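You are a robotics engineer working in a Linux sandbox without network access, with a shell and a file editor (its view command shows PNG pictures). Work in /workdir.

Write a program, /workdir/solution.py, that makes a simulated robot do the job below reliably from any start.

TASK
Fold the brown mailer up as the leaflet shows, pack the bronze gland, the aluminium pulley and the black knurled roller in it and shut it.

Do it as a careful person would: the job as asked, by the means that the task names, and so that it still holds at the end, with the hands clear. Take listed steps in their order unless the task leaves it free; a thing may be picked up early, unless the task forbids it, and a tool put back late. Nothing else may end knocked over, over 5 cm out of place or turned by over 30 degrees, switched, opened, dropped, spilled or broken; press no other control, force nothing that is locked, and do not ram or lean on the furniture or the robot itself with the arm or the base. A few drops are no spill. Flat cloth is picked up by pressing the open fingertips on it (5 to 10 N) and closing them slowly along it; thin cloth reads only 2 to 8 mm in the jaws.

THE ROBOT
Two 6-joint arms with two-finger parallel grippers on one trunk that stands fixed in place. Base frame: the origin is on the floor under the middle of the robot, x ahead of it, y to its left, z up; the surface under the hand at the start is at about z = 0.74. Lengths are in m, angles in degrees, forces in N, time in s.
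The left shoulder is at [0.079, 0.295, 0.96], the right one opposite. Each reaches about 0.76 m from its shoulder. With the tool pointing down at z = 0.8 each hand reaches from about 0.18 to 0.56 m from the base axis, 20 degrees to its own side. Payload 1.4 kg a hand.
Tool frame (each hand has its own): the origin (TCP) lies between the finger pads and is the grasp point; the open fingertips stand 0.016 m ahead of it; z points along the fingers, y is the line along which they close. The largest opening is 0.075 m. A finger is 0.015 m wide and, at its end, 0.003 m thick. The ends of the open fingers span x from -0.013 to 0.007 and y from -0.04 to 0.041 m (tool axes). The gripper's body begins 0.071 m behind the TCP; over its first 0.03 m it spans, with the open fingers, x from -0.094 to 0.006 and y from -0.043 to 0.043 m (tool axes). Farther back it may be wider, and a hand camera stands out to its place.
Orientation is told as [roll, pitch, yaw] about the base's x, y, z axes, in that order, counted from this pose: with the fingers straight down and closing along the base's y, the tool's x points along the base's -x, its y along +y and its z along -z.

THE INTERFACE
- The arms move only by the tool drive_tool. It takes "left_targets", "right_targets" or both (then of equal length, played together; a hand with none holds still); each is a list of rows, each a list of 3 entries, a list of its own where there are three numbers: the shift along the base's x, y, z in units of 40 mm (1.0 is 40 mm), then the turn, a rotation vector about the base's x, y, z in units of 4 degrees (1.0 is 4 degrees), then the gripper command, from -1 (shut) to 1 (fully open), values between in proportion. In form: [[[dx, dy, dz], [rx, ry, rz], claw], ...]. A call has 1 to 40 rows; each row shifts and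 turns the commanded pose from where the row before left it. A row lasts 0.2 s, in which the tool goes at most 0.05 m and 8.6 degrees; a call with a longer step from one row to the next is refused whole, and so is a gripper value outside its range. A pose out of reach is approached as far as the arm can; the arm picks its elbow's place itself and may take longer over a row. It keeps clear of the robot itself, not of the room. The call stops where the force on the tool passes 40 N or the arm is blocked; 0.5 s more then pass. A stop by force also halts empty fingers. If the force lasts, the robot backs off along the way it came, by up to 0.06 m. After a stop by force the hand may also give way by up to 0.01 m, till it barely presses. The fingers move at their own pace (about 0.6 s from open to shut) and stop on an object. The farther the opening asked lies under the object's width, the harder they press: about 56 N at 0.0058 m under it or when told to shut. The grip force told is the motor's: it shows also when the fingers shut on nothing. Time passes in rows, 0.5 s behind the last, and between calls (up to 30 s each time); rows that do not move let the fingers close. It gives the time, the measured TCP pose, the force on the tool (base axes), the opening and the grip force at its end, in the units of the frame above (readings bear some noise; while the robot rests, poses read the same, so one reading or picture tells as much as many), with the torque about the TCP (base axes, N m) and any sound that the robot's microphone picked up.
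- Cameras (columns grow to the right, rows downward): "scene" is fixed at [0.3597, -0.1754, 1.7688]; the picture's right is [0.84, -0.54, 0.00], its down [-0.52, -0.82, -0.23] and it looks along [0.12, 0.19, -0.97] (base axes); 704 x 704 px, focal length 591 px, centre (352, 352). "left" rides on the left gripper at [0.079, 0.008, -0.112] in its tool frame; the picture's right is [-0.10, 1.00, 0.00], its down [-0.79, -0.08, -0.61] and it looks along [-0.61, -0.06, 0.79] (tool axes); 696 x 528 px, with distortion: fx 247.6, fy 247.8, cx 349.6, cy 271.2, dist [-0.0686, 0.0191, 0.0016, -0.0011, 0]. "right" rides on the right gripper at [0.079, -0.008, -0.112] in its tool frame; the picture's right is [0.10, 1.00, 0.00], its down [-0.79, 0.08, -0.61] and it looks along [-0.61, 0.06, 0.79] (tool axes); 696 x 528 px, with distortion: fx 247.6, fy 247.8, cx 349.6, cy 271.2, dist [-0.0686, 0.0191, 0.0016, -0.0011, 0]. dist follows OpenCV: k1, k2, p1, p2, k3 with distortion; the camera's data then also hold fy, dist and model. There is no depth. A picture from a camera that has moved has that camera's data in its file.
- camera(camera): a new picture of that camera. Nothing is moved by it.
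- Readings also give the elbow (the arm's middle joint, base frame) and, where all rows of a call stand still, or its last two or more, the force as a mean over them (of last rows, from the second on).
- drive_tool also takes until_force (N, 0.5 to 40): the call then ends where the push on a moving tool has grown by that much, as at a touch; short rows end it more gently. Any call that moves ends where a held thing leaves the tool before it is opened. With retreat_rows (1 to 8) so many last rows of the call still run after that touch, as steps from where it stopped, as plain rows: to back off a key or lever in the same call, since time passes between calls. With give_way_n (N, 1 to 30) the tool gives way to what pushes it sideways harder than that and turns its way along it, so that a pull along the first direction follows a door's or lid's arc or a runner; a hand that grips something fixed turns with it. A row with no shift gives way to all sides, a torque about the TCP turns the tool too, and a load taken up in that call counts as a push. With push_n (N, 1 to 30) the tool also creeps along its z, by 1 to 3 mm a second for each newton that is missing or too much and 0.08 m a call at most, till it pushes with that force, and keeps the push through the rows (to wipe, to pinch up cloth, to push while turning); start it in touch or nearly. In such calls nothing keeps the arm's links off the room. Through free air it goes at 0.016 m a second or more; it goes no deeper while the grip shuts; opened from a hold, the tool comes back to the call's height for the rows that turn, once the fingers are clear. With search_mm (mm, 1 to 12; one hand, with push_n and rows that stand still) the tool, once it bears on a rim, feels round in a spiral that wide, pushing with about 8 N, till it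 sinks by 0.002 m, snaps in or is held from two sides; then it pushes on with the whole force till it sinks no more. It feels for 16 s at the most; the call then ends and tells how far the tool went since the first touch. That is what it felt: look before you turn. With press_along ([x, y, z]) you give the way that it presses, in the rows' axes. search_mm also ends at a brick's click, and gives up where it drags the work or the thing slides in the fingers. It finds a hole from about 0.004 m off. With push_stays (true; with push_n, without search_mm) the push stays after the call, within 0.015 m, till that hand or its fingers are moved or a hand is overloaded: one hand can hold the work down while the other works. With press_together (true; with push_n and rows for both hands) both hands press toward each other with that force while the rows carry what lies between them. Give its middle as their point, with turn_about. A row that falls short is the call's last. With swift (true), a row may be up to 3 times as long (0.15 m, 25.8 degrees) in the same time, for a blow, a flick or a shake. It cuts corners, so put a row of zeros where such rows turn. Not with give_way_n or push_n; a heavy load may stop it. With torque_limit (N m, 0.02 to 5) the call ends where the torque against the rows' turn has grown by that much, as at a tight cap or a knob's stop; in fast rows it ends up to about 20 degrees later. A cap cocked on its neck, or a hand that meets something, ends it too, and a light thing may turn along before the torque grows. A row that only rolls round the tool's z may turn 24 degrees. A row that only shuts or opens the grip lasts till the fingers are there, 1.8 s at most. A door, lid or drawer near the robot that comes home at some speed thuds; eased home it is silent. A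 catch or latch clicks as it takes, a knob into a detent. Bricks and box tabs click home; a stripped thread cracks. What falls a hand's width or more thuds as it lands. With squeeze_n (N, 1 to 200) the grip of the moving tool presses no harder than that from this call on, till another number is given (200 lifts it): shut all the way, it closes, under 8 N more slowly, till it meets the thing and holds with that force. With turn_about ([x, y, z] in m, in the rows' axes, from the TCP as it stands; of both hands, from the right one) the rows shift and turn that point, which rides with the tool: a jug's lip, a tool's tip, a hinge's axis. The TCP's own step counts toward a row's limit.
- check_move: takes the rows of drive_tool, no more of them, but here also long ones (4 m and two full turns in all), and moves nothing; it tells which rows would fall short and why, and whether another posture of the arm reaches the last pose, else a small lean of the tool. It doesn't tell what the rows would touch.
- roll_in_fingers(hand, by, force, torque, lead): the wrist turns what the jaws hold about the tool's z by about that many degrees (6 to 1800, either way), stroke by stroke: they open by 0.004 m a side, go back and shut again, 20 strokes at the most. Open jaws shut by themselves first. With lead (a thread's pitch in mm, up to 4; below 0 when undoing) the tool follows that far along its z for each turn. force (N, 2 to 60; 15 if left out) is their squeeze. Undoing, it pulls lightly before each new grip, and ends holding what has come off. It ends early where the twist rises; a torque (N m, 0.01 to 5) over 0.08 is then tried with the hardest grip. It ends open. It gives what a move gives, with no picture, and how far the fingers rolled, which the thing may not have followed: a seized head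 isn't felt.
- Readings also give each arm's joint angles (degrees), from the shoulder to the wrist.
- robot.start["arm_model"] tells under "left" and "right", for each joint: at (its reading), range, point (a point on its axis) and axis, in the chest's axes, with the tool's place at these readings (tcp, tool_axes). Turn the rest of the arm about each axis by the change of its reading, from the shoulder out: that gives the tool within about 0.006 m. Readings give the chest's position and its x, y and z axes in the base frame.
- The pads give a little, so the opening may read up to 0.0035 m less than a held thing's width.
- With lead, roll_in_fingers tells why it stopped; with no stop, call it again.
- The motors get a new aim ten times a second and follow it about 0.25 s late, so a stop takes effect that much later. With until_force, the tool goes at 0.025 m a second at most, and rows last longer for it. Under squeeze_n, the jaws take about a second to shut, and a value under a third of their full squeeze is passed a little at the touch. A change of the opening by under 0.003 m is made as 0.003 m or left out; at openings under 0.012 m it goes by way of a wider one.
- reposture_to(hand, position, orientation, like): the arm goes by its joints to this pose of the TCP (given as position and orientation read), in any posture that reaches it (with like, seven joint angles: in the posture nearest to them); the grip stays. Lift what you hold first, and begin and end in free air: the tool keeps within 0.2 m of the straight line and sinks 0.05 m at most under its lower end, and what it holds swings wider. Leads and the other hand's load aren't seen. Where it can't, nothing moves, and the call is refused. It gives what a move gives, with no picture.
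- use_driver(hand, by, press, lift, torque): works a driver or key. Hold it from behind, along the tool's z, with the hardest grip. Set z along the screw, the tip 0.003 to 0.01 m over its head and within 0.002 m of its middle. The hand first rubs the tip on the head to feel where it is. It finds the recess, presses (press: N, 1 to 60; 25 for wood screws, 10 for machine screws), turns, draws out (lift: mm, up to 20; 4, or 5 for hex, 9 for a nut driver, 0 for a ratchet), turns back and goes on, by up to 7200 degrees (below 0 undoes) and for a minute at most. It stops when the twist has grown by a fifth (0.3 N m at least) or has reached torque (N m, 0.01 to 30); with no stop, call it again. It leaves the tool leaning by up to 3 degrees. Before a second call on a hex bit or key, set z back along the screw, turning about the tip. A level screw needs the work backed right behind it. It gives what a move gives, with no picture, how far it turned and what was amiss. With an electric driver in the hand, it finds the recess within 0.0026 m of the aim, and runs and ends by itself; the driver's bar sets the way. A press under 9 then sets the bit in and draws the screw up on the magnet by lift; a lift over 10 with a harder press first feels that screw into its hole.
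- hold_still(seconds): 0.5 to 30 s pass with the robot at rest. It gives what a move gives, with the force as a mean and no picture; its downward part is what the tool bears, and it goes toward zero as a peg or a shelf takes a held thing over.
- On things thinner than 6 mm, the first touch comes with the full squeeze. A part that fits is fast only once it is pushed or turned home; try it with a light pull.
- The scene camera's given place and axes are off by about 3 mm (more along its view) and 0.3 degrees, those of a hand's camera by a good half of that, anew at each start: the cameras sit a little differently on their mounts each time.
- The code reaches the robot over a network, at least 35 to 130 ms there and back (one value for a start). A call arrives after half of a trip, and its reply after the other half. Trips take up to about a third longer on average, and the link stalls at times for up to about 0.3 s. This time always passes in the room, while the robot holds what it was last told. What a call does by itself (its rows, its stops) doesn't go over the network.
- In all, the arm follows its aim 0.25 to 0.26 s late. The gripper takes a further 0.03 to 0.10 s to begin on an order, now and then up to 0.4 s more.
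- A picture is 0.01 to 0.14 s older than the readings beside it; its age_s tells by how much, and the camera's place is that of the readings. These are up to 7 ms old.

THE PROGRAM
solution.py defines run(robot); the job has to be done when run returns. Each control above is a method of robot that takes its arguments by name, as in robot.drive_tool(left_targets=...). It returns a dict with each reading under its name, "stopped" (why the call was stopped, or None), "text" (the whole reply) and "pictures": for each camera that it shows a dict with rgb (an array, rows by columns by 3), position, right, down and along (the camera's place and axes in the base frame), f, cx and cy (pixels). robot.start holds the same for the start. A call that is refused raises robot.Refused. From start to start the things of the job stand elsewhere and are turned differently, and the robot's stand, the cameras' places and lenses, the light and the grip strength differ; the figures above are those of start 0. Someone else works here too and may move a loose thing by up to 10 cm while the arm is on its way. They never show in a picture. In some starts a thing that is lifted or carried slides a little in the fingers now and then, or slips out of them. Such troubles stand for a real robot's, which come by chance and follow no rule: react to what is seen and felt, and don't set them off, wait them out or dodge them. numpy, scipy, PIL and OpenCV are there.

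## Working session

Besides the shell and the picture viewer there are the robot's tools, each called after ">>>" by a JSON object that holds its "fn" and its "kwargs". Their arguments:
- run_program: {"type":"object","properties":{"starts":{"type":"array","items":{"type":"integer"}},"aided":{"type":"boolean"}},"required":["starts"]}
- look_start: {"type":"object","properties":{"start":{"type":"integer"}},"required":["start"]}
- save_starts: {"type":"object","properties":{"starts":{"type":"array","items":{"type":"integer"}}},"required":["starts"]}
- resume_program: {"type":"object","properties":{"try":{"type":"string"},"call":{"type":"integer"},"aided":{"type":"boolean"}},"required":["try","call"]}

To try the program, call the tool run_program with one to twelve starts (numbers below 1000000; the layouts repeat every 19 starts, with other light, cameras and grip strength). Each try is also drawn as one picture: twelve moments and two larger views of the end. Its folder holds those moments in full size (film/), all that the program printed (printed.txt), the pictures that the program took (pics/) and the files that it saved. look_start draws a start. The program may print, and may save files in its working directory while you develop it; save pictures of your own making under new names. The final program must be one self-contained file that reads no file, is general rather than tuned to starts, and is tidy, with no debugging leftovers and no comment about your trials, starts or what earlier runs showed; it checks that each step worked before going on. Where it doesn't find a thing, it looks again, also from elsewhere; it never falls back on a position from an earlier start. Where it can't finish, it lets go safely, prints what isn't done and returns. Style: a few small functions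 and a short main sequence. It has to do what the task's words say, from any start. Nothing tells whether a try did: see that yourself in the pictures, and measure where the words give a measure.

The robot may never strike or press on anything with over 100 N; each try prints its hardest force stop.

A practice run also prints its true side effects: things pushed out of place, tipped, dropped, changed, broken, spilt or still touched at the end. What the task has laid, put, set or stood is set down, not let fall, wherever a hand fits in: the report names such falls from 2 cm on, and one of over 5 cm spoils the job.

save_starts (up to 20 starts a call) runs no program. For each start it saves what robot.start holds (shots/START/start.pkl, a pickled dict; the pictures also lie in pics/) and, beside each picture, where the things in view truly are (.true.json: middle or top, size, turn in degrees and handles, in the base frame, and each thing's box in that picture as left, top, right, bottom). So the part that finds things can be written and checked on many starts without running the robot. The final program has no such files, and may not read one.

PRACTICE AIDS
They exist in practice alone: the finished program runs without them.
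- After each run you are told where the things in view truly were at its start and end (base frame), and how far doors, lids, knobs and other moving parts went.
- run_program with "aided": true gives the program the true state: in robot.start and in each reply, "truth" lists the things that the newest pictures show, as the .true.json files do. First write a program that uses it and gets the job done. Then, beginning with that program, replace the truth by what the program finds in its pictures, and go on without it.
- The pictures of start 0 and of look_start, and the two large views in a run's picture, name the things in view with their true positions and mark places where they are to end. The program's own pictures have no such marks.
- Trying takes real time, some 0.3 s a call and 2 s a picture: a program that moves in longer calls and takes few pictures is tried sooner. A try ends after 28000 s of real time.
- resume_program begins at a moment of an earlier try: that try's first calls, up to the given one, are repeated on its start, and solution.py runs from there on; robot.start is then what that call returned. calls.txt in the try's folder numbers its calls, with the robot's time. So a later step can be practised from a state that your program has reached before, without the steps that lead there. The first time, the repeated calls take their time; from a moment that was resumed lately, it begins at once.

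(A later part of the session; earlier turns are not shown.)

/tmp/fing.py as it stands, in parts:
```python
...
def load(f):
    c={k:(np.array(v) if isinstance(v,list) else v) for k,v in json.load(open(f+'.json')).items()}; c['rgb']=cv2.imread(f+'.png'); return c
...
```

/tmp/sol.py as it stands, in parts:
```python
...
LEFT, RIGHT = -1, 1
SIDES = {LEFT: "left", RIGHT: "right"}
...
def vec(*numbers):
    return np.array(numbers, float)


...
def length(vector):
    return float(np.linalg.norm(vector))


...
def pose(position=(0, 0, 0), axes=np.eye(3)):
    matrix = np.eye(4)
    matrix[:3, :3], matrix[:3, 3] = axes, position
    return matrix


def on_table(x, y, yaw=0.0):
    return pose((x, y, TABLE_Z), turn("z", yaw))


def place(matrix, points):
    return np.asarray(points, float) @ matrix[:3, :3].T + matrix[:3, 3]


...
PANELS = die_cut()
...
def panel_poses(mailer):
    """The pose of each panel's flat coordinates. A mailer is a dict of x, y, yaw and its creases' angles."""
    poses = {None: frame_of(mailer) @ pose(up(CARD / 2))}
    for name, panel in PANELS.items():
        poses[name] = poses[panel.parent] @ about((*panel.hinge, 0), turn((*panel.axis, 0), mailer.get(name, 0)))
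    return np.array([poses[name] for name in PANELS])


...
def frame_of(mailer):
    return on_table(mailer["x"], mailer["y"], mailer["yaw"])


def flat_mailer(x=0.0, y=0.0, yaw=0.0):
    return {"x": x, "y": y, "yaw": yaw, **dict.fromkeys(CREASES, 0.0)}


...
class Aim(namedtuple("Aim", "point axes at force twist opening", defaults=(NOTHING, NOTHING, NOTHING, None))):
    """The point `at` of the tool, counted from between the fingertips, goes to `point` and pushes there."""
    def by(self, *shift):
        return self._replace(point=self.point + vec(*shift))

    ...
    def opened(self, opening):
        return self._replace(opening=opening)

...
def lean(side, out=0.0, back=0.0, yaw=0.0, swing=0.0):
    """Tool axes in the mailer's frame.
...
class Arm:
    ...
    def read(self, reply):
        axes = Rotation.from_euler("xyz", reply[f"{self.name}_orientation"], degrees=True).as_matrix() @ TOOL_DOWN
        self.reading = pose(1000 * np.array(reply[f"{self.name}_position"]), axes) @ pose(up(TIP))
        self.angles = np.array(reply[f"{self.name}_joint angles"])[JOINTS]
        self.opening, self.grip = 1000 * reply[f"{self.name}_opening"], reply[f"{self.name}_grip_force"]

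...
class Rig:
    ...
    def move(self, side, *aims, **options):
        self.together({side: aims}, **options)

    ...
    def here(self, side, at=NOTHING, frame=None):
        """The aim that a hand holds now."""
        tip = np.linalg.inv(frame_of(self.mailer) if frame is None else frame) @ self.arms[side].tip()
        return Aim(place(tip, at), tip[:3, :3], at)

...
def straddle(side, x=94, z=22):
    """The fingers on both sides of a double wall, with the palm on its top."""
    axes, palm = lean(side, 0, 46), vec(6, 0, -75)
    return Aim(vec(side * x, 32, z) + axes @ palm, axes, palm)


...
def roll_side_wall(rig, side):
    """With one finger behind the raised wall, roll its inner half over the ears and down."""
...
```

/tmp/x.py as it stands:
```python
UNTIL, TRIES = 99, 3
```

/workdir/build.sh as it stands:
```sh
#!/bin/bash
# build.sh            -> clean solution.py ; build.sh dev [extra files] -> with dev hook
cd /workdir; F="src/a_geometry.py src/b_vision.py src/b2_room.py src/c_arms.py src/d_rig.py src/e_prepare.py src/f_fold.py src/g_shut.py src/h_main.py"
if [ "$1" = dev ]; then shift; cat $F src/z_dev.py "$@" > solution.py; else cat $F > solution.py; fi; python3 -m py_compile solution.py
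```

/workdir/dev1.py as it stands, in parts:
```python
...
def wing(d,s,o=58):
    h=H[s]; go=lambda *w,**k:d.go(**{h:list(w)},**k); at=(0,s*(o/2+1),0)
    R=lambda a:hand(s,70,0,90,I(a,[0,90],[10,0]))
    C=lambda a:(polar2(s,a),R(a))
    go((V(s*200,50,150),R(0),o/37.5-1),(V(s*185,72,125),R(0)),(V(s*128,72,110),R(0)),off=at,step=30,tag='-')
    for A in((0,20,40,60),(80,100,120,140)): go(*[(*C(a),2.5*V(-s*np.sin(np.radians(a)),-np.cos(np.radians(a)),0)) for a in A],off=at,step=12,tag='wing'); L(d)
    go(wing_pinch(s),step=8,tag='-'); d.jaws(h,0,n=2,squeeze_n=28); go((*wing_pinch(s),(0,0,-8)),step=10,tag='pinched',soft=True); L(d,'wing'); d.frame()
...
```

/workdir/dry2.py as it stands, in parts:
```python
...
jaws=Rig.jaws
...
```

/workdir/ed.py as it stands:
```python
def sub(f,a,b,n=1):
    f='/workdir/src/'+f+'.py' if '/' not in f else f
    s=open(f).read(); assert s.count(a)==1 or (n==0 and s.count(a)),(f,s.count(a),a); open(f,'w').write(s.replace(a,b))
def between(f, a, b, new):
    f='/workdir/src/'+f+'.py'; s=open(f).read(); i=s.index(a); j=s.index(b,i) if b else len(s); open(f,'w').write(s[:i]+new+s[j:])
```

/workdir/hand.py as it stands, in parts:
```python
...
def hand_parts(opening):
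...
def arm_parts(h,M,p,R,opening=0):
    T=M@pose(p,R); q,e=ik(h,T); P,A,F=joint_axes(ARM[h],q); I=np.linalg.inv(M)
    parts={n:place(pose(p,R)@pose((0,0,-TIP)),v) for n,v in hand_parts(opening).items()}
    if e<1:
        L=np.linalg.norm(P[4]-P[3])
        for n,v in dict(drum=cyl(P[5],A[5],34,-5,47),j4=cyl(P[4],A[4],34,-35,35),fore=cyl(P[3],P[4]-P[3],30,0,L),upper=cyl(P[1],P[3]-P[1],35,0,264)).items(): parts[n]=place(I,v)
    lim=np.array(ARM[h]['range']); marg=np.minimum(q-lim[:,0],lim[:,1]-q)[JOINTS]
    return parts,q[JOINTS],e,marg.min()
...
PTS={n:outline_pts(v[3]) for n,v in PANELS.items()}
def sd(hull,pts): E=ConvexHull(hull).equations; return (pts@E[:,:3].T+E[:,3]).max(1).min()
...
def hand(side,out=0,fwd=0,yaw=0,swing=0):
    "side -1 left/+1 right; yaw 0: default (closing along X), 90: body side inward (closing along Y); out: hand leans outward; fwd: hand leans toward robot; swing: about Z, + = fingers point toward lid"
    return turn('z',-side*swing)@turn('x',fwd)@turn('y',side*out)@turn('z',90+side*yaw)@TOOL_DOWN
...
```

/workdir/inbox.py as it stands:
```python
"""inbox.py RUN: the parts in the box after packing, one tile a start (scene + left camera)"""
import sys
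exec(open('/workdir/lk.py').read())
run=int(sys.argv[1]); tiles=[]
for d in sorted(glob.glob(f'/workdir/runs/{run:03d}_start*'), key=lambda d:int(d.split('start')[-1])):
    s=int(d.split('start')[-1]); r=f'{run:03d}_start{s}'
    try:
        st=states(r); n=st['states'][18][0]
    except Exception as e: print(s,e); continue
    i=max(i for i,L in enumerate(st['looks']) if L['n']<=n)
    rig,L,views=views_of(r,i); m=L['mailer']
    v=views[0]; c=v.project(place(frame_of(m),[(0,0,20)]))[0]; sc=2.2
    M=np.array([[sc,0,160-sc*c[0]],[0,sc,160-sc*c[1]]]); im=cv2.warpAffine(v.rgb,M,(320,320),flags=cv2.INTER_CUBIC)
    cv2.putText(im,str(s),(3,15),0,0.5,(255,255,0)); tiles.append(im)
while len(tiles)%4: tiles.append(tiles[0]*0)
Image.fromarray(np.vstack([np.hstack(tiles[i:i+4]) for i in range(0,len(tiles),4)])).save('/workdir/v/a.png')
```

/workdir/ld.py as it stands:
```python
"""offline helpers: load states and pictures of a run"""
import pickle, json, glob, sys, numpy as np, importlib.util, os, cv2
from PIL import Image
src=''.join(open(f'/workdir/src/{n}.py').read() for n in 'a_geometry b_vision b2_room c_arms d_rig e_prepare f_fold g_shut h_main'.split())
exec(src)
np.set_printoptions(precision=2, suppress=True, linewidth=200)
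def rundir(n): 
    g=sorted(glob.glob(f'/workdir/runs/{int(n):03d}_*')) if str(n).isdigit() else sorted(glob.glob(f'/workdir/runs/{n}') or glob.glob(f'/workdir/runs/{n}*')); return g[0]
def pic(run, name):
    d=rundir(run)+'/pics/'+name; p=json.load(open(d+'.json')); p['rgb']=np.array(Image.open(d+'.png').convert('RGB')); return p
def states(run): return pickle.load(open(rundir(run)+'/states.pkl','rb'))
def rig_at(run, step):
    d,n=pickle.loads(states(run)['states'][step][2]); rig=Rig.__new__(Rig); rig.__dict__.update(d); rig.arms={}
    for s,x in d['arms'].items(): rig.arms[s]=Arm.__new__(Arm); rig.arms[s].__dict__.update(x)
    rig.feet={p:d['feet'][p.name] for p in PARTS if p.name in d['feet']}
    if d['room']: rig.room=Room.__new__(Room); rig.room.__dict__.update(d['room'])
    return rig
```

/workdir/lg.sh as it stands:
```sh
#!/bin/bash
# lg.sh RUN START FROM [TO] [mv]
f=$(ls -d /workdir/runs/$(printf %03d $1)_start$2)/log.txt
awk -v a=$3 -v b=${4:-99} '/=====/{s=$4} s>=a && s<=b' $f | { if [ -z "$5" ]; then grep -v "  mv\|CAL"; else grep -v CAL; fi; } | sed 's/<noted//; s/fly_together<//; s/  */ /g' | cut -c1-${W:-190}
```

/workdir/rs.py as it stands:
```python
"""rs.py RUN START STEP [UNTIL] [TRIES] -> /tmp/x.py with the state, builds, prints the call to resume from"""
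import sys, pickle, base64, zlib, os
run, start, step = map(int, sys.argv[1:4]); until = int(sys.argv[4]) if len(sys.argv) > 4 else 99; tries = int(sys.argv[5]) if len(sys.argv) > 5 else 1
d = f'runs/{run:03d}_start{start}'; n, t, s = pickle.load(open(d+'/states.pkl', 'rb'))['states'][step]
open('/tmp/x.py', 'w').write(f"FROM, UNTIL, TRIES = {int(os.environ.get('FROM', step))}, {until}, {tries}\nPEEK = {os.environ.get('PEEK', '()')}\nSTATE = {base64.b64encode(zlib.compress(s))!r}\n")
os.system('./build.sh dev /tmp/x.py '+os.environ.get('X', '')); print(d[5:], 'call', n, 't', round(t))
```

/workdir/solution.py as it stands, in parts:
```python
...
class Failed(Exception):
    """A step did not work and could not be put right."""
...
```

```bash
cd /workdir && W=170 ./lg.sh 97 22 14 14 mv | sed -n 8,34p; W=200 ./lg.sh 97 38 11 13 | grep LOOK | tail -8
```

```text
[416 t592] mv lift_side_wall<close_side r [ 95. -26.1 70.8] e[ 4.3 -4.4 -5.4] F[ 0. 0. -13.] a[-1.3 -0.5 -0.4] l [-210.9 -5. 37.7] e[-3. 0. -5.] 
[420 t594] LOOK lift_side_wall<close_side [399.6 -1.6 -90.4] [-1.4 -5.6 0.6] tilt1 sh0.88 F=90 B=91 Fl=20 lo=12 lt=13(6) li=8(6) lbe=101 lfe=95 lw=-4 rt=80(91) ri=99(89) 
[421 t598] mv move<lift_side_wall l [-101.3 -5. 119.5] e[-3.8 0.2 -3.3] 
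[425 t599] LOOK lift_side_wall<close_side [402.8 -2.5 -90.6] [ 0.8 -5.5 0.4] tilt1 sh0.90 F=89 B=91 Fl=20 lo=84 lt=7 li=8(6) lbe=101 lfe=95 lw=-4(0) rt=80(91) ri=99(89) r
[426 t601] mv move<roll_side_wall l [-101. 10. 116.] e[-0.1 -0.5 0.3] 
[427 t605] mv move<roll_side_wall l [-65. 18.2 68. ] e[-1.8 -5.8 -3.3] F[ 0. 0. -4.5] a[-1.4 0.3 -0.1] 
[428 t606] mv move<roll_side_wall l [-54. 23.6 47. ] e[ 2.1 -4.3 0.4] F[ 2. 0. -3.] a[-0.6 -0.8 -0.7] 
[429 t607] mv move<roll_side_wall l [-53. 27.5 32. ] e[ 2.4 -3. 1.7] F[ 2. 0. -2.] a[-0.4 -0.6 -0.8] 
[430 t613] jaws l 34 -> 34.3 1.7 
[431 t614] mv move<roll_side_wall l [-82. -26.1 75.8] e[-1.3 -1.9 0.6] 
[432 t616] jaws l 21 -> 23.4 20.6 
[433 t617] mv move<roll_side_wall l [-88.5 -26.1 75.8] e[ 0.4 -0.4 0.2] 
[434 t618] jaws l 0 -> 16.2 20.7 
[435 t619] mv move<seat_side_wall l [-94. -26.1 74.8] e[1.1 0.1 1.4] 
[436 t621] jaws l 14 -> 13.9 0.0 
[437 t622] jaws l 8.4 -> 9.2 8.4 
[438 t624] !! heard: click, click 
[438 t624] mv move<seat_side_wall l [-94. -26.1 69.8] e[-0.1 -2.2 1.4] F[ 0. 0. -12.] a[ 0.2 0.2 -0.1] 
[439 t625] mv move<leave_side_wall l [-94. -26.1 74.8] e[-0.6 -0.1 -1.4] 
[440 t627] jaws l 50 -> 49.5 0.1 
[441 t628] mv fly l [-94. -46.1 147.8] e[-1.6 -1.7 -3.3] 
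[442 t630] mv move<leave_side_wall r [ 94. -26.1 74.8] e[ 2.4 -4.7 -6.9] 
[443 t631] jaws r 50 -> 50.5 0.1 
[444 t632] mv fly r [ 94. -46.1 147.8] e[ 1.1 -0.1 -4.2] 
[445 t634] mv stand_by l [-235. -20. 160.] e[ 0. -1.2 -1. ] r [235. -20. 160.] e[-0.9 0.8 -0.7] 
[449 t636] LOOK close_side [404.5 -1.4 -90.9] [ 1.5 -4.4 0.1] sh0.90 F=89 B=91 Fl=17 lo=88 lt=80 li=102(99) lbe=90 lfe=167(90) rt=80(90) ri=99(89) rw=-3(-1) 
[337 t484] LOOK fold_back_ear<fold_ears [390.1 0.5 -90.8] [-1.9 -2.5 0.2] sh0.92 F=83 B=72 Fl=18 lbe=103 lfe=95 rbe=102 
[353 t508] LOOK fold_front_ear<fold_ears [391.6 0.9 -90.1] [-2.4 -2.1 -0.1] sh0.94 F=83 B=72 Fl=18 lbe=103(102) lfe=95 rbe=102 rfe=100 
[361 t516] LOOK fold_ears [392.1 1.1 -90.4] [-0.9 -1.9 0.6] sh0.94 F=82 B=72 Fl=18 lbe=102 lfe=96 rbe=102 rfe=99 
[367 t524] LOOK set_back_upright<close_side [391.4 0.8 -90.9] [-1.6 -2.2 0.1] sh0.94 F=82 B=88 Fl=20(18) lbe=101 lfe=96 rbe=102 rfe=100 
[378 t540] LOOK hold_by_front<lift_side_wall [390.9 0.1 -90.7] [-2.1 -0.9 0.3] sh0.94 F=89 B=88 Fl=21 lbe=102 lfe=95 rbe=102 rfe=99 
[385 t548] LOOK lift_side_wall<close_side [388.8 3.9 -90.8] [-3.2 -1.1 0.2] sh0.90 F=90 B=88 Fl=21 lbe=102 lfe=95 ro=11 rt=13(7) ri=9(6) rbe=102 rfe=100 
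[390 t554] LOOK lift_side_wall<close_side [390.8 3.9 -90.9] [-1.2 -1.1 0.1] sh0.95 F=90 B=88 Fl=21 lbe=102 lfe=94 ro=82 rt=7 ri=6 rbe=103 rfe=99 
[414 t588] LOOK close_side [392.2 3.9 -90.3] [-1.8 -2.1 0.7] sh0.92 F=89 B=91 Fl=18 lbe=101 lfe=95 ro=90 rt=80 ri=103(99) rbe=90 rfe=90 rw=-4(-2) 
```

```bash
cd /workdir && PEEK="(14,)" python3 rs.py 97 38 14 14 1 && cat >> solution.py <<'E'
def seat_side_wall(rig, side): raise Failed('probe ends')
def let_go(rig): pass
E
```

```text
097_start38 call 414 t 588
```

>>> {"fn": "resume_program", "kwargs": {"try": "097_start38", "call": 414, "aided": true}}

```text
start 38: the program ran to its end; ended at 632 s after 98 calls; force stops 0; side effects: parts mailer right side is still touched; parts mailer right inner is still touched; parts mailer left side is still touched; parts mailer left inner is still touched; parts mailer right roll is still touched; picture: runs/098_start38/film.png
truly, at the start (base frame, m): brown mailer middle [0.438, 0.074, 0.741], turned -60.0 degrees; bronze gland middle [0.469, 0.304, 0.748], turned 146.0 degrees; brown mailer inside top [0.442, 0.076, 0.743], turned -60.0 degrees; aluminium pulley middle [0.77, 0.261, 0.748], turned 176.0 degrees; black knurled roller middle [0.632, -0.307, 0.748], turned 83.0 degrees; brown mailer left inner wall middle [0.336, 0.251, 0.741], turned to 0.0 degrees (shut 90.0, open 0.0); brown mailer left wall top middle [0.354, 0.22, 0.741], turned to 0.0 degrees (shut 90.0, open 0.0); brown mailer left outer wall middle [0.372, 0.188, 0.741], turned to -0.0 degrees (shut 90.0, open 0.0); brown mailer left front ear middle [0.305, 0.134, 0.741], turned to -0.0 degrees (shut 90.0, open 0.0); brown mailer left back ear middle [0.453, 0.22, 0.741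], turned to 0.0 degrees (shut 90.0, open 0.0); brown mailer front wall middle [0.363, 0.031, 0.741], turned to 0.0 degrees (shut 90.0, open 0.0); brown mailer right front ear middle [0.423, -0.071, 0.741], turned to -0.0 degrees (shut 90.0, open 0.0); brown mailer left lid wing middle [0.532, 0.257, 0.741], turned to 0.0 degrees (shut 90.0, open 0.0); brown mailer back wall middle [0.514, 0.118, 0.741], turned to -0.0 degrees (shut 90.0, open 0.0); brown mailer right outer wall middle [0.504, -0.04, 0.741], turned to -0.0 degrees (shut 90.0, open 0.0); brown mailer lid middle [0.588, 0.16, 0.741], turned to -0.0 degrees (shut 90.0, open 0.0)
truly, at the end (base frame, m): brown mailer middle [0.401, -0.003, 0.742], turned -94.0 degrees; bronze gland middle [0.393, 0.439, 0.748], turned 168.0 degrees; brown mailer inside top [0.405, -0.003, 0.743], turned -94.0 degrees; aluminium pulley middle [0.474, 0.436, 0.748], turned -163.0 degrees; black knurled roller middle [0.392, -0.434, 0.748], turned 62.0 degrees; brown mailer right outer wall middle [0.394, -0.101, 0.775], turned to 90.3 degrees (shut 90.0, open 0.0); brown mailer right inner wall middle [0.395, -0.094, 0.775], turned to 89.2 degrees (shut 90.0, open 0.0); brown mailer left wall top middle [0.407, 0.091, 0.807], turned to 98.7 degrees (shut 90.0, open 0.0); brown mailer left inner wall middle [0.406, 0.077, 0.776], turned to 60.4 degrees (shut 90.0, open 0.0); brown mailer left outer wall middle [0.408, 0.095, 0.775], turned to 90.4 degrees (shut 90.0, open 0.0); brown mailer right wall top middle [0.394, -0.097, 0.807], turned to 91.2 degrees (shut 90.0, open 0.0); brown mailer right front ear middle [0.365, -0.096, 0.773], turned to 89.9 degrees (shut 90.0, open 0.0); brown mailer left front ear middle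 [0.377, 0.094, 0.773], turned to 90.0 degrees (shut 90.0, open 0.0); brown mailer left lid wing middle [0.46, 0.104, 0.86], turned to 6.6 degrees (shut 90.0, open 0.0); brown mailer back wall middle [0.455, -0.007, 0.775], turned to 90.1 degrees (shut 90.0, open 0.0); brown mailer right lid wing middle [0.449, -0.118, 0.86], turned to -1.4 degrees (shut 90.0, open 0.0)
truly, parts that move: brown mailer left inner wall turns from 90 (shut) to 0 (open) degrees: 0 at the start, -0.3 to 60.5 on the way, 60.4 at the end; brown mailer left wall top turns from 90 (shut) to 0 (open) degrees: 0 at the start, -0.2 to 98.7 on the way, 98.7 at the end; brown mailer left outer wall turns from 90 (shut) to 0 (open) degrees: -0 at the start, -0 to 90.4 on the way, 90.4 at the end; brown mailer left front ear turns from 90 (shut) to 0 (open) degrees: -0 at the start, -8.4 to 161.6 on the way, 90 at the end; brown mailer left back ear turns from 90 (shut) to 0 (open) degrees: 0 at the start, -69.8 to 172 on the way, 101.4 at the end; brown mailer front wall turns from 90 (shut) to 0 (open) degrees: 0 at the start, 0 to 139.1 on the way, 90.1 at the end; brown mailer right front ear turns from 90 (shut) to 0 (open) degrees: -0 at the start, -8.4 to 168.4 on the way, 89.9 at the end; brown mailer left lid wing turns from 90 (shut) to 0 (open) degrees: 0 at the start, -0.1 to 9.1 on the way, 6.6 at the end
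t632 14 roll in the left wall: probe ends
GAVE UP
t 632
```

```bash
cd /workdir && grep -E "roll_side|jaws" runs/098_start38/log.txt | sed 's/  */ /g; s/move<//' | cut -c1-230; python3 - <<'E'
import glob, numpy as np, cv2
from PIL import Image
F=sorted(glob.glob('/workdir/runs/098_start38/pics/*.png'))
F=[f for f in F if '/000_' not in f]
print([f.split('/')[-1] for f in F[-36:]][::3])
rows=[]
for cam,box in (('scene',None),('left',(200,90,520,410)),('right',(190,60,510,380))):
    S=[f for f in F if cam in f][-9:-5]
    if cam=='scene':
        import json
        j=json.load(open(S[0][:-4]+'.json')); d=np.array([.40,.06,.80])-j['position']; c=np.array([d@j['right'],d@j['down']])/(d@j['along'])*j['f']+352; box=tuple(np.r_[c-80,c+80].astype(int))
    rows.append(np.hstack([np.array(Image.open(f).convert('RGB').crop(box).resize((340,340),Image.BICUBIC)) for f in S]))
Image.fromarray((255*(np.vstack(rows)/255.)**0.7).astype('uint8')).save('/workdir/v/a.png')
E
```

```text
[442 t600] jaws r 0 -> 9.6 28.6 || [399. 8. -94.] t0 F=90 B=90
[476 t617] mv roll_side_wall l [-101. 10. 116.] e[-0.6 -2.4 0.7] || [395. -1. -91.] t0 lo=87 lt=5 li=4 lbe=101 lfe=95
[480 t621] mv roll_side_wall l [-65. 18.2 68. ] e[-4.1 -6.9 -3.6] F[ 0. 0. -4.5] a[-2.8 -0.9 -1.3] || [396. -2. -92.] t0 B=90 lo=87 lt=93 li=18 lfe=95
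[484 t623] mv roll_side_wall l [-54. 23.6 47. ] e[-8.9 2.3 2.6] F[ 2. 0. -3.] a[-1.8 -2.7 1.8] || [400. -4. -94.] t0 B=91 lo=89 lt=97 li=42 lfe=91 lw=5
[488 t624] mv roll_side_wall l [-53. 27.5 32. ] e[-13.9 9.1 7.9] F[ 2. 0. -2.] a[-0.1 -3. 3.2] || [400. -5. -94.] t0 F=90 B=91 lo=89 lt=98 li=56 lfe=90 lw=9
[500 t628] jaws l 34 -> 32.4 1.7 || [401. -3. -94.] t0 B=90 lo=90 lt=92 li=50 lfe=90 lw=7
[504 t629] mv roll_side_wall l [-82. -26.1 75.8] e[-1.7 6.3 17.5] || [401. -3. -94.] t0 B=90 lo=88 lt=91 li=51 lfe=90 lw=7
[508 t631] jaws l 21 -> 20.2 2.7 || [401. -3. -94.] t0 B=90 lo=90 lt=99 li=60 lfe=90 lw=7
[512 t632] mv roll_side_wall l [-88.5 -26.1 75.8] e[ 0.3 7. 17.2] || [401. -3. -94.] t0 B=90 lo=90 lt=99 li=60 lfe=90 lw=7
['514_scene.png', '517_scene.png', '521_scene.png', '525_scene.png', '529_scene.png', '533_scene.png', '537_scene.png', '541_scene.png', '545_scene.png', '549_scene.png', '553_scene.png', '557_scene.png']
```

View /workdir/v/a.png

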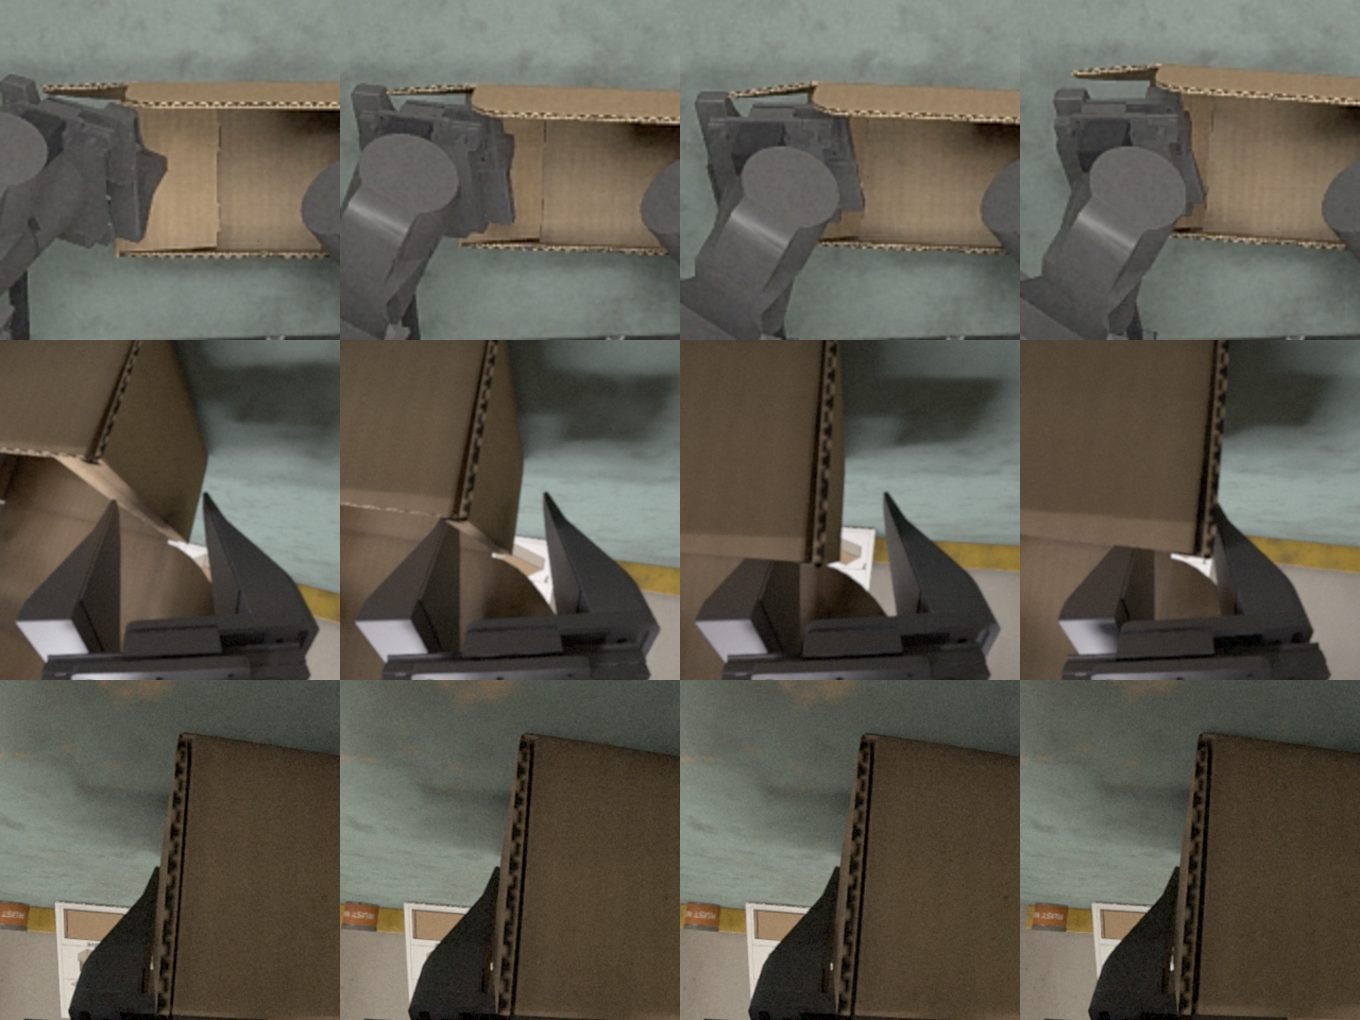

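```bash
cd /workdir && cat hand.py | head -50; cat > /tmp/cl.py <<'E'
import hand
exec(open('/workdir/ld.py').read())
np.set_printoptions(precision=0)
side=LEFT
def rolling(x, z, out, opening=48):
    point = vec(side * x, interp(z, (30, 100), (28, 10)), z)
    axes = lean(side, out, interp(z, (30, 100), (46, 35)))
    return Aim(point, axes, (0, side * opening / 2, 0), opening=opening)
for a in [(101,116,25),(85,112,25),(70,99,25),(66,78,25),(65,68,25),(56,65,25),(54,47,15),(53,32,8)]:
    aim=rolling(*a); T=pose(aim.point,aim.axes)@pose(-vec(*aim.at))
    out=[]
    for k,v in hand.hand_parts(48).items():
        p=place(T,v); i=p[:,1].argmax()
        if p[i,1]>30: out.append(f"{k}{p[i]}")
    print(a,*out)
E
PYTHONPATH=. python3 /tmp/cl.py
```

```text
from geo import *
from cal import ARM
from scipy.spatial import ConvexHull
np.set_printoptions(precision=0,suppress=True,linewidth=200)
JOINTS=[0,1,3,4,5,6]
def down(yaw=0,lean=0,toward=0): return turn('z',toward)@turn('y',-lean)@turn('z',-toward)@turn('z',yaw)@TOOL_DOWN
def rotvec(R): return Rotation.from_matrix(R).as_rotvec(degrees=True)
def box(x0,x1,y0,y1,z0,z1): return np.array([(x,y,z) for x in(x0,x1) for y in(y0,y1) for z in(z0,z1)],float)
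def cyl(c,axis,r,h0,h1,n=10):
    axis=np.array(axis,float); axis=axis/np.linalg.norm(axis); u=np.cross(axis,[.3,.5,.8]); u/=np.linalg.norm(u); v=np.cross(axis,u)
    return np.array([np.array(c)+h*axis+r*(np.cos(a)*u+np.sin(a)*v) for h in(h0,h1) for a in np.arange(n)*2*np.pi/n])
FZ=[(16,-6,5,2),(0,-18,6,5),(-20,-42,6,10),(-40,-70,6,20),(-55,-90,6,30),(-71,-92,6,30)]
def hand_parts(opening):
    "convex parts in the TCP frame"
    g=opening/2; P={}
    for s in(-1,1):
        for i,(a,b) in enumerate(zip(FZ,FZ[1:])):
            P[f'f{i}{"-+"[s>0]}']=np.array([(x,s*(g+y),z) for z,x0,x1,t in(a,b) for x in(x0,x1) for y in(0,t)],float)
    P['body']=box(-94,6,-45,45,-101,-71); P['motor']=cyl((-44,0,0),(0,0,-1),29,101,200)
    c=np.array([79,0,-112.]); al=np.array([-.61,0,.79]); dn=np.array([-.79,0,-.61])
    P['cam']=np.array([c+a*al+b*dn+[0,y,0] for a in(0,-20) for b in(-11,11) for y in(-20,20)])
    P['stick']=box(-20,75,-10,10,-126,-118)
    return P
def ik(h,T,q=None):
    m=ARM[h]; q=np.array(m['at'] if q is None else q,float)
    for i in range(60):
        P,A,F=joint_axes(m,q); F=F@pose((0,0,TIP)); J=np.r_[np.cross(np.radians(A),F[:3,3]-P).T,3*A.T][:,JOINTS]
        e=np.r_[T[:3,3]-F[:3,3],3*rotvec(T[:3,:3]@F[:3,:3].T)]
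        if np.abs(e).max()<0.2: break
        dq=np.linalg.solve(J.T@J+1e-2*np.eye(6),J.T@e); q[JOINTS]+=dq*min(1,15/np.abs(dq).max())
        q=np.clip(q,*np.array(m['range']).T)
    return q,np.abs(e).max()
def arm_parts(h,M,p,R,opening=0):
    T=M@pose(p,R); q,e=ik(h,T); P,A,F=joint_axes(ARM[h],q); I=np.linalg.inv(M)
    parts={n:place(pose(p,R)@pose((0,0,-TIP)),v) for n,v in hand_parts(opening).items()}
    if e<1:
        L=np.linalg.norm(P[4]-P[3])
        for n,v in dict(drum=cyl(P[5],A[5],34,-5,47),j4=cyl(P[4],A[4],34,-35,35),fore=cyl(P[3],P[4]-P[3],30,0,L),upper=cyl(P[1],P[3]-P[1],35,0,264)).items(): parts[n]=place(I,v)
    lim=np.array(ARM[h]['range']); marg=np.minimum(q-lim[:,0],lim[:,1]-q)[JOINTS]
    return parts,q[JOINTS],e,marg.min()
def outline_pts(o,step=5):
    o=np.array(o,float); lo,hi=o.min(0),o.max(0)
    G=[(x,y) for x in np.arange(lo[0],hi[0],step) for y in np.arange(lo[1],hi[1],step) if cv2.pointPolygonTest(np.float32(o),(x,y),False)>0]
    for a,b in zip(o,np.roll(o,-1,0)): G+=list(np.linspace(a,b,int(np.linalg.norm(b-a)/2)+2))
    return np.c_[np.array(G),np.zeros(len(G))]
PTS={n:outline_pts(v[3]) for n,v in PANELS.items()}
def sd(hull,pts): E=ConvexHull(hull).equations; return (pts@E[:,:3].T+E[:,3]).max(1).min()
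def dense(v):
    i,j=np.triu_indices(len(v),1); return np.vstack([v]+[v[i]*t+v[j]*(1-t) for t in(.25,.5,.75)])
def F(**k):Traceback (most recent call last):
  File "/tmp/cl.py", line 1, in <module>
    import hand
  File "/workdir/hand.py", line 1, in <module>
    from geo import *
  File "/workdir/geo.py", line 1, in <module>
    import cv2
ModuleNotFoundError: No module named 'cv2'
```

```bash
cd /workdir && cp /tmp/cl.py cl.py && cat >> cl.py <<'E'
    M=on_table(395,-1,-91); P,q,e,m=hand.arm_parts('left',M,T[:3,3],T[:3,:3],48)
    print('      ',q,*[f"{k}{v[v[:,1].argmax()]}" for k,v in P.items() if k in('drum','j4','fore')])
E
python3 cl.py; for r in runs/095_start* runs/097_start*; do echo -n "${r#runs/} "; grep "roll_side_wall" $r/log.txt | grep -v FAILED | awk 'NR==3||NR==4||NR==9||NR==10' | sed 's/.* e\[\([^]]*\)\].*/[\1]/; s/  */ /g' | tr '\n' ' '; echo; done
```

```text
(101, 116, 25) f1-[-109.   34.  155.] f2-[-118.   47.  186.] f3-[-124.   55.  208.] f4-[-124.   55.  208.] f0+[-149.   38.  108.] f1+[-162.   48.  135.] f2+[-180.   63.  162.] f3+[-195.   74.  181.] f4+[-195.   74.  181.] body[-194.   67.  199.]
       [ 19.  10. 132.  -2.  76.  15.] drum[-197.   42.  305.] j4[-237.  -46.  320.] fore[-219.  -69.  347.]
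(85, 112, 25) f1-[-93.  34. 151.] f2-[-102.   47.  182.] f3-[-108.   55.  204.] f4-[-108.   55.  204.] f0+[-133.   38.  104.] f1+[-146.   48.  131.] f2+[-164.   63.  158.] f3+[-179.   74.  177.] f4+[-179.   74.  177.] body[-178.   67.  195.]
       [ 22.  12. 131.  -3.  78.  17.] drum[-177.   42.  302.] j4[-221.  -44.  316.] fore[-205.  -68.  342.]
(70, 99, 25) f1-[-78.  34. 138.] f2-[-87.  47. 169.] f3-[-93.  55. 192.] f4-[-93.  55. 192.] f0+[-118.   38.   91.] f1+[-131.   48.  118.] f2+[-149.   63.  145.] f3+[-164.   74.  165.] f4+[-164.   74.  165.] body[-163.   67.  182.]
       [ 24.  15. 131.  -7.  79.  19.] drum[-159.   41.  289.] j4[-207.  -43.  304.] fore[-192.  -66.  327.]
(66, 78, 25) f1-[-74.  37. 118.] f2-[-83.  48. 150.] f3-[-89.  55. 173.] f4-[-89.  55. 173.] f0+[-114.   44.   72.] f1+[-127.   53.   99.] f2+[-145.   66.  127.] f3+[-160.   76.  147.] f4+[-160.   76.  147.] body[-159.   67.  164.]
       [ 25.  19. 134. -17.  81.  19.] drum[-153.   36.  269.] j4[-204.  -48.  277.] fore[-190.  -69.  297.]
(65, 68, 25) f0-[-58.  32.  61.] f1-[-73.  39. 109.] f2-[-82.  49. 141.] f3-[-88.  55. 164.] f4-[-88.  55. 164.] f0+[-113.   46.   62.] f1+[-126.   54.   90.] f2+[-144.   67.  119.] f3+[-159.   76.  139.] f4+[-159.   76.  139.] body[-158.   68.  155.]
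       [ 25.  21. 135. -22.  82.  18.] drum[-152.   33.  259.] j4[-203.  -51.  264.] fore[-190.  -71.  283.]
(56, 65, 25) f0-[-49.  33.  58.] f1-[-64.  39. 106.] f2-[-73.  49. 138.] f3-[-79.  55. 161.] f4-[-79.  55. 161.] f0+[-104.   47.   60.] f1+[-117.   55.   87.] f2+[-135.   67.  116.] f3+[-150.   76.  136.] f4+[-150.   76.  136.] body[-149.   68.  153.]
       [ 27.  22. 135. -23.  83.  19.] drum[-141.   32.  256.] j4[-195.  -51.  261.] fore[-183.  -71.  278.]
(54, 47, 15) f0-[-50.  39.  40.] f1-[-59.  41.  90.] f2-[-64.  48. 123.] f3-[-68.  53. 147.] f4-[-68.  53. 147.] f0+[-98.  47.  30.] f1+[-115.   51.   79.] f2+[-130.   60.  110.] f3+[-144.   66.  133.] f4+[-144.   66.  133.] body[-139.   57.  148.]
       [ 32.  25. 134. -24.  97.  22.] drum[-104.   18.  245.] j4[-164.  -58.  254.] fore[-155.  -79.  267.]
(53, 32, 8) f0-[-51.  43.  25.] f1-[-56.  43.  76.] f2-[-59.  48. 110.] f3-[-61.  51. 134.] f4-[-61.  51. 134.] f0+[-100.   48.   20.] f1+[-113.   48.   70.] f2+[-126.   55.  103.] f3+[-138.   59.  127.] f4+[-138.   59.  127.] body[-131.   50.  142.]
       [ 36.  28. 133. -24. 107.  25.] drum[-77.  10. 230.] j4[-140.  -62.  243.] fore[-135.  -83.  254.]
095_start11 [-1.5 -1.5 4.7] [-1.5 -1.5 2.2] [ 1.3 -4.3 3.6] [ 1.5 -2.6 4. ] 
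095_start13 [-1.6 -4.7 -4.4] [-2.4 -4.1 -0.3] [ 2.4 -4.4 2.6] [ 2.8 -2.4 6.5] 
095_start14 [-2.9 0.3 6.9] [-2.7 -0.4 2.5] [ 2.9 1.2 11.1] [3.6 2.5 6.5] 
095_start15 [-1.4 0.5 5.7] [-1. -0.4 0.7] [ 2.1 -2.3 3.5] [ 2.1 -3.1 0.9] 
095_start16 [-1.4 -1.8 3.9] [-1.5 -2.5 1.8] [ 1.9 -0.3 6.9] [2.1 0.4 4.5] 
095_start17 [-2.5 0.5 7.5] [-2.6 0. 4.2] [ 1.8 -0.2 7.5] [2.1 0.1 3.8] 
095_start18 [-2. -4.1 2.6] [-2.4 -3.9 1.6] [ 0.1 -5. 2.7] [ 0.9 -1.8 3.2] 
095_start4 [-1.8 -0. 9.2] [-2. -0.4 4. ] [ 1.5 -4.4 5.1] [ 1.5 -3.8 2.4] 
095_start5 [-0.3 -1.8 5.4] [-0.1 -1.5 2. ] [ 3.3 -4.9 -1.7] [ 4.2 -3.5 -0. ] 
095_start8 [-2. 1.2 10.3] [-2.4 1.8 2.6] [ 2.6 -0.7 9.8] [ 2.7 -0.5 3.6] 
097_start20 [-0.7 -0.2 6. ] [-1.3 -0.3 2.5] [ 1.9 -3.2 2.8] [ 1.7 -5. -0.8] 
097_start21 [-2. -0.3 8.7] [-1.9 -0.1 3.2] [ 2. -5.8 -0.6] [ 2.8 -3.7 1.4] 
097_start22 [-1.5 0.2 9.2] [-1.5 2.7 7.4] [ 2.1 -4.3 0.4] [ 2.4 -3. 1.7] 
097_start25 [-2.6 -1.6 9.2] [-2.8 -0. 2.7] [ 1.9 -4.5 -0.3] [ 2.4 -2.1 1.3] 
097_start26 [-3.4 -2.2 10.9] [-3.3 -0.8 3.8] [ 2.8 -3.3 0.1] [ 3.7 -1.5 2.4] 
097_start28 [-2.4 -2.7 2.3] [-3. -3.9 1.6] [ 2.8 -0.4 6.7] [ 3. -0.7 2. ] 
097_start29 [-1. -1.2 5.8] [-1.1 -3. 1.4] [ 2.9 -4.7 4.6] [ 2.9 -4.2 1.9] 
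097_start30 [-0.7 -3.9 5. ] [-1. -3. 3.2] [ 2.5 -3. 4.3] [ 2.5 -2.7 2.2] 
097_start31 [-2.5 0.4 10.7] [-2.7 0.4 3.5] [ 2.9 -3.5 -0.9] [ 3.6 -1.3 1.1] 
097_start38 [-3. 1.4 9.1] [-2.5 0.7 2.8] [-7.6 1.2 2.1] [-12.8 7.8 7.7] 
```

```bash
cd /workdir && cat > cl.py <<'E'
import hand
exec(open('/workdir/ld.py').read())
np.set_printoptions(precision=0)
side=LEFT
m={**flat_mailer(0,0,0),'front':90,'back':90,'flap':18,'left outer':90,'left top':90,'left inner':40,'left back ear':90,'left front ear':90}
PP=dict(zip(PANELS,np.linalg.inv(frame_of(m))@panel_poses(m)))
cloud={n:place(PP[n],hand.PTS[n]) for n in('left wing','lid','flap','front','back','left outer')}
def test(aim,x0=388):
    T=pose(aim.point,aim.axes)@pose(-vec(*aim.at))
    P,q,e,mg=hand.arm_parts('left',on_table(x0,0,-90),T[:3,3],T[:3,:3],aim.opening)
    r={n:min(hand.sd(v,c) for v in P.values())-1.5 for n,c in cloud.items()}
    return ' '.join(f"{n.split()[-1]}{v:4.0f}" for n,v in r.items())+f" elbow{q[2]:4.0f} marg{mg:3.0f} wristX{max(P[k][:,0].max() for k in P if k in('drum','j4','motor','cam')):4.0f}"
K=[(101,116,25),(85,112,25),(70,99,25),(66,78,25),(65,68,25),(56,65,25),(54,47,15),(53,32,8)]
if __name__=='__main__':
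  for name,sw,ys,bk in (('now',0,(28,10),(46,35)),('sw.5',.5,(28,10),(46,35)),('sw.5 y',.5,(22,4),(46,35)),('sw.7 y',.7,(22,4),(46,35)),('y only',0,(18,-8),(46,38))):
    print(name)
    for x,z,out in K:
        print('  ',(x,z,out),test(Aim(vec(side*x,interp(z,(30,100),ys),z),lean(side,out,interp(z,(30,100),bk),0,sw*out),(0,side*24,0),opening=48)))
  for o in (48,34,21): print('straddle',o,test(straddle(side,99-o/2,28).opened(o)))
E
python3 cl.py
```

```text
now
   (101, 116, 25) wing  20 lid  33 flap  17 front  73 back  60 outer  31 elbow 134 marg 41 wristX-146
   (85, 112, 25) wing  14 lid  26 flap   6 front  70 back  50 outer  24 elbow 133 marg 42 wristX-127
   (70, 99, 25) wing   5 lid  17 flap  -2 front  63 back  34 outer  11 elbow 133 marg 42 wristX-110
   (66, 78, 25) wing  -3 lid  11 flap   1 front  52 back  22 outer   7 elbow 136 marg 39 wristX-106
   (65, 68, 25) wing  -5 lid   9 flap   3 front  46 back  19 outer   6 elbow 138 marg 37 wristX-105
   (56, 65, 25) wing  -7 lid   5 flap   2 front  44 back  16 outer  -0 elbow 137 marg 38 wristX -95
   (54, 47, 15) wing  -2 lid   7 flap   6 front  35 back  16 outer   1 elbow 136 marg 39 wristX -59
   (53, 32, 8) wing   3 lid   8 flap   8 front  24 back  15 outer   1 elbow 134 marg 41 wristX -33
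sw.5
   (101, 116, 25) wing  31 lid  32 flap  21 front  73 back  63 outer  31 elbow 138 marg 37 wristX-126
   (85, 112, 25) wing  28 lid  29 flap   9 front  67 back  55 outer  24 elbow 137 marg 38 wristX-110
   (70, 99, 25) wing  22 lid  23 flap  -0 front  57 back  41 outer  11 elbow 136 marg 39 wristX -93
   (66, 78, 25) wing  15 lid  17 flap   2 front  45 back  29 outer   8 elbow 139 marg 36 wristX -87
   (65, 68, 25) wing  13 lid  15 flap   4 front  39 back  26 outer   7 elbow 140 marg 35 wristX -85
   (56, 65, 25) wing  11 lid  10 flap   4 front  39 back  25 outer   1 elbow 139 marg 36 wristX -75
   (54, 47, 15) wing   7 lid  10 flap   6 front  31 back  21 outer   1 elbow 136 marg 39 wristX -45
   (53, 32, 8) wing   8 lid   9 flap   9 front  22 back  18 outer   1 elbow 133 marg 42 wristX -25
sw.5 y
   (101, 116, 25) wing  37 lid  38 flap  22 front  68 back  66 outer  31 elbow 139 marg 36 wristX-126
   (85, 112, 25) wing  34 lid  34 flap  11 front  63 back  58 outer  24 elbow 138 marg 37 wristX-109
   (70, 99, 25) wing  28 lid  29 flap   2 front  52 back  44 outer  11 elbow 138 marg 37 wristX -92
   (66, 78, 25) wing  21 lid  23 flap   5 front  41 back  35 outer   8 elbow 140 marg 35 wristX -86
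   (65, 68, 25) wing  18 lid  19 flap   7 front  35 back  32 outer   7 elbow 141 marg 34 wristX -84
   (56, 65, 25) wing  16 lid  15 flap   7 front  34 back  30 outer   1 elbow 140 marg 35 wristX -74
   (54, 47, 15) wing  11 lid  14 flap   9 front  26 back  27 outer   1 elbow 137 marg 38 wristX -45
   (53, 32, 8) wing  13 lid  14 flap  11 front  18 back  24 outer   1 elbow 135 marg 40 wristX -24
sw.7 y
   (101, 116, 25) wing  39 lid  37 flap  23 front  67 back  67 outer  30 elbow 140 marg 35 wristX-113
   (85, 112, 25) wing  37 lid  35 flap  13 front  61 back  60 outer  23 elbow 139 marg 36 wristX -97
   (70, 99, 25) wing  32 lid  31 flap   4 front  50 back  47 outer  11 elbow 138 marg 37 wristX -82
   (66, 78, 25) wing  27 lid  25 flap   6 front  38 back  37 outer   7 elbow 141 marg 34 wristX -77
   (65, 68, 25) wing  25 lid  21 flap   7 front  33 back  34 outer   7 elbow 141 marg 34 wristX -75
   (56, 65, 25) wing  21 lid  17 flap   8 front  31 back  33 outer   1 elbow 141 marg 34 wristX -64
   (54, 47, 15) wing  15 lid  15 flap   9 front  24 back  29 outer   1 elbow 136 marg 39 wristX -38
   (53, 32, 8) wing  14 lid  14 flap  12 front  17 back  25 outer   1 elbow 134 marg 41 wristX -21
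y only
   (101, 116, 25) wing  39 lid  52 flap  28 front  59 back  70 outer  31 elbow 141 marg 34 wristX-145
   (85, 112, 25) wing  32 lid  45 flap  18 front  56 back  61 outer  24 elbow 140 marg 35 wristX-126
   (70, 99, 25) wing  24 lid  38 flap  15 front  48 back  45 outer  11 elbow 140 marg 35 wristX-109
   (66, 78, 25) wing  14 lid  28 flap   9 front  39 back  36 outer   7 elbow 142 marg 33 wristX-105
   (65, 68, 25) wing  10 lid  20 flap  10 front  34 back  31 outer   7 elbow 142 marg 33 wristX-104
   (56, 65, 25) wing   6 lid  17 flap   9 front  32 back  28 outer  -0 elbow 141 marg 34 wristX -94
   (54, 47, 15) wing   8 lid  17 flap  11 front  25 back  27 outer   0 elbow 139 marg 36 wristX -58
   (53, 32, 8) wing  11 lid  16 flap  13 front  17 back  25 outer   1 elbow 136 marg 39 wristX -32
straddle 48 wing   6 lid   6 flap  12 front  24 back  15 outer  -1 elbow 128 marg 47 wristX  -1
straddle 34 wing   6 lid   6 flap  12 front  24 back  15 outer  -1 elbow 130 marg 45 wristX  -9
straddle 21 wing   6 lid   6 flap  12 front  24 back  15 outer  -1 elbow 131 marg 44 wristX -16
```

```bash
cd /workdir && python3 - <<'E'
from ed import *
between('f_fold', 'def roll_side_wall', 'def seat_side_wall', '''def roll_side_wall(rig, side):
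    """With one finger behind the raised wall, roll its inner half over the ears and down. The hand keeps off the wing."""
    def rolling(x, z, out, push=(0, 0), opening=48):
        point = vec(side * x, interp(z, (30, 100), (24, 2)), z)
        axes = lean(side, out, interp(z, (30, 100), (46, 35)), swing=0.45 * out)
        return Aim(point, axes, (0, side * opening / 2, 0), vec(side * push[0], 0, push[1]), opening=opening)

    over = [rolling(85, 112, 25, (-2.5, 0)), rolling(70, 99, 25, (-2, -2)), rolling(66, 78, 25, (-1, -4))]
    down = [rolling(65, 68, 25, (0, -4.5)), rolling(56, 65, 25, (-2, -4)), rolling(54, 47, 15, (-2, -3)), rolling(53, 32, 8, (-2, -2))]
    rig.move(side, *[rolling(101, 116, 25, opening=opening) for opening in (10, 20, 30, 40, 48)])
    rig.move(side, *over, pace=8)
    for shift in (0, -7, 5):
        rig.move(side, *[aim.by(0, shift, 0) for aim in (over[-1], *down, down[-1])], pace=8)
        if length((rig.here(side, down[-1].at).point - down[-1].point)[::2]) < 12:
            break
        rig.move(side, *down[::-1], over[-1].by(0, 0, 10), pace=8)
    else:
        raise Failed(f"the {SIDES[side]} wall does not roll in")
    for opening in (34, 21):
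        rig.jaws(side, opening)
        rig.move(side, straddle(side, 99 - opening / 2, 28), pace=8)


''')
E
for s in 0 3; do REAL=1 python3 dry2.py $s | grep -E "roll_side|Error|Trace"; done; python3 rs.py 97 38 13 14 1; python3 inbox.py 97
```

```text
097_start38 call 361 t 516
38 18
```

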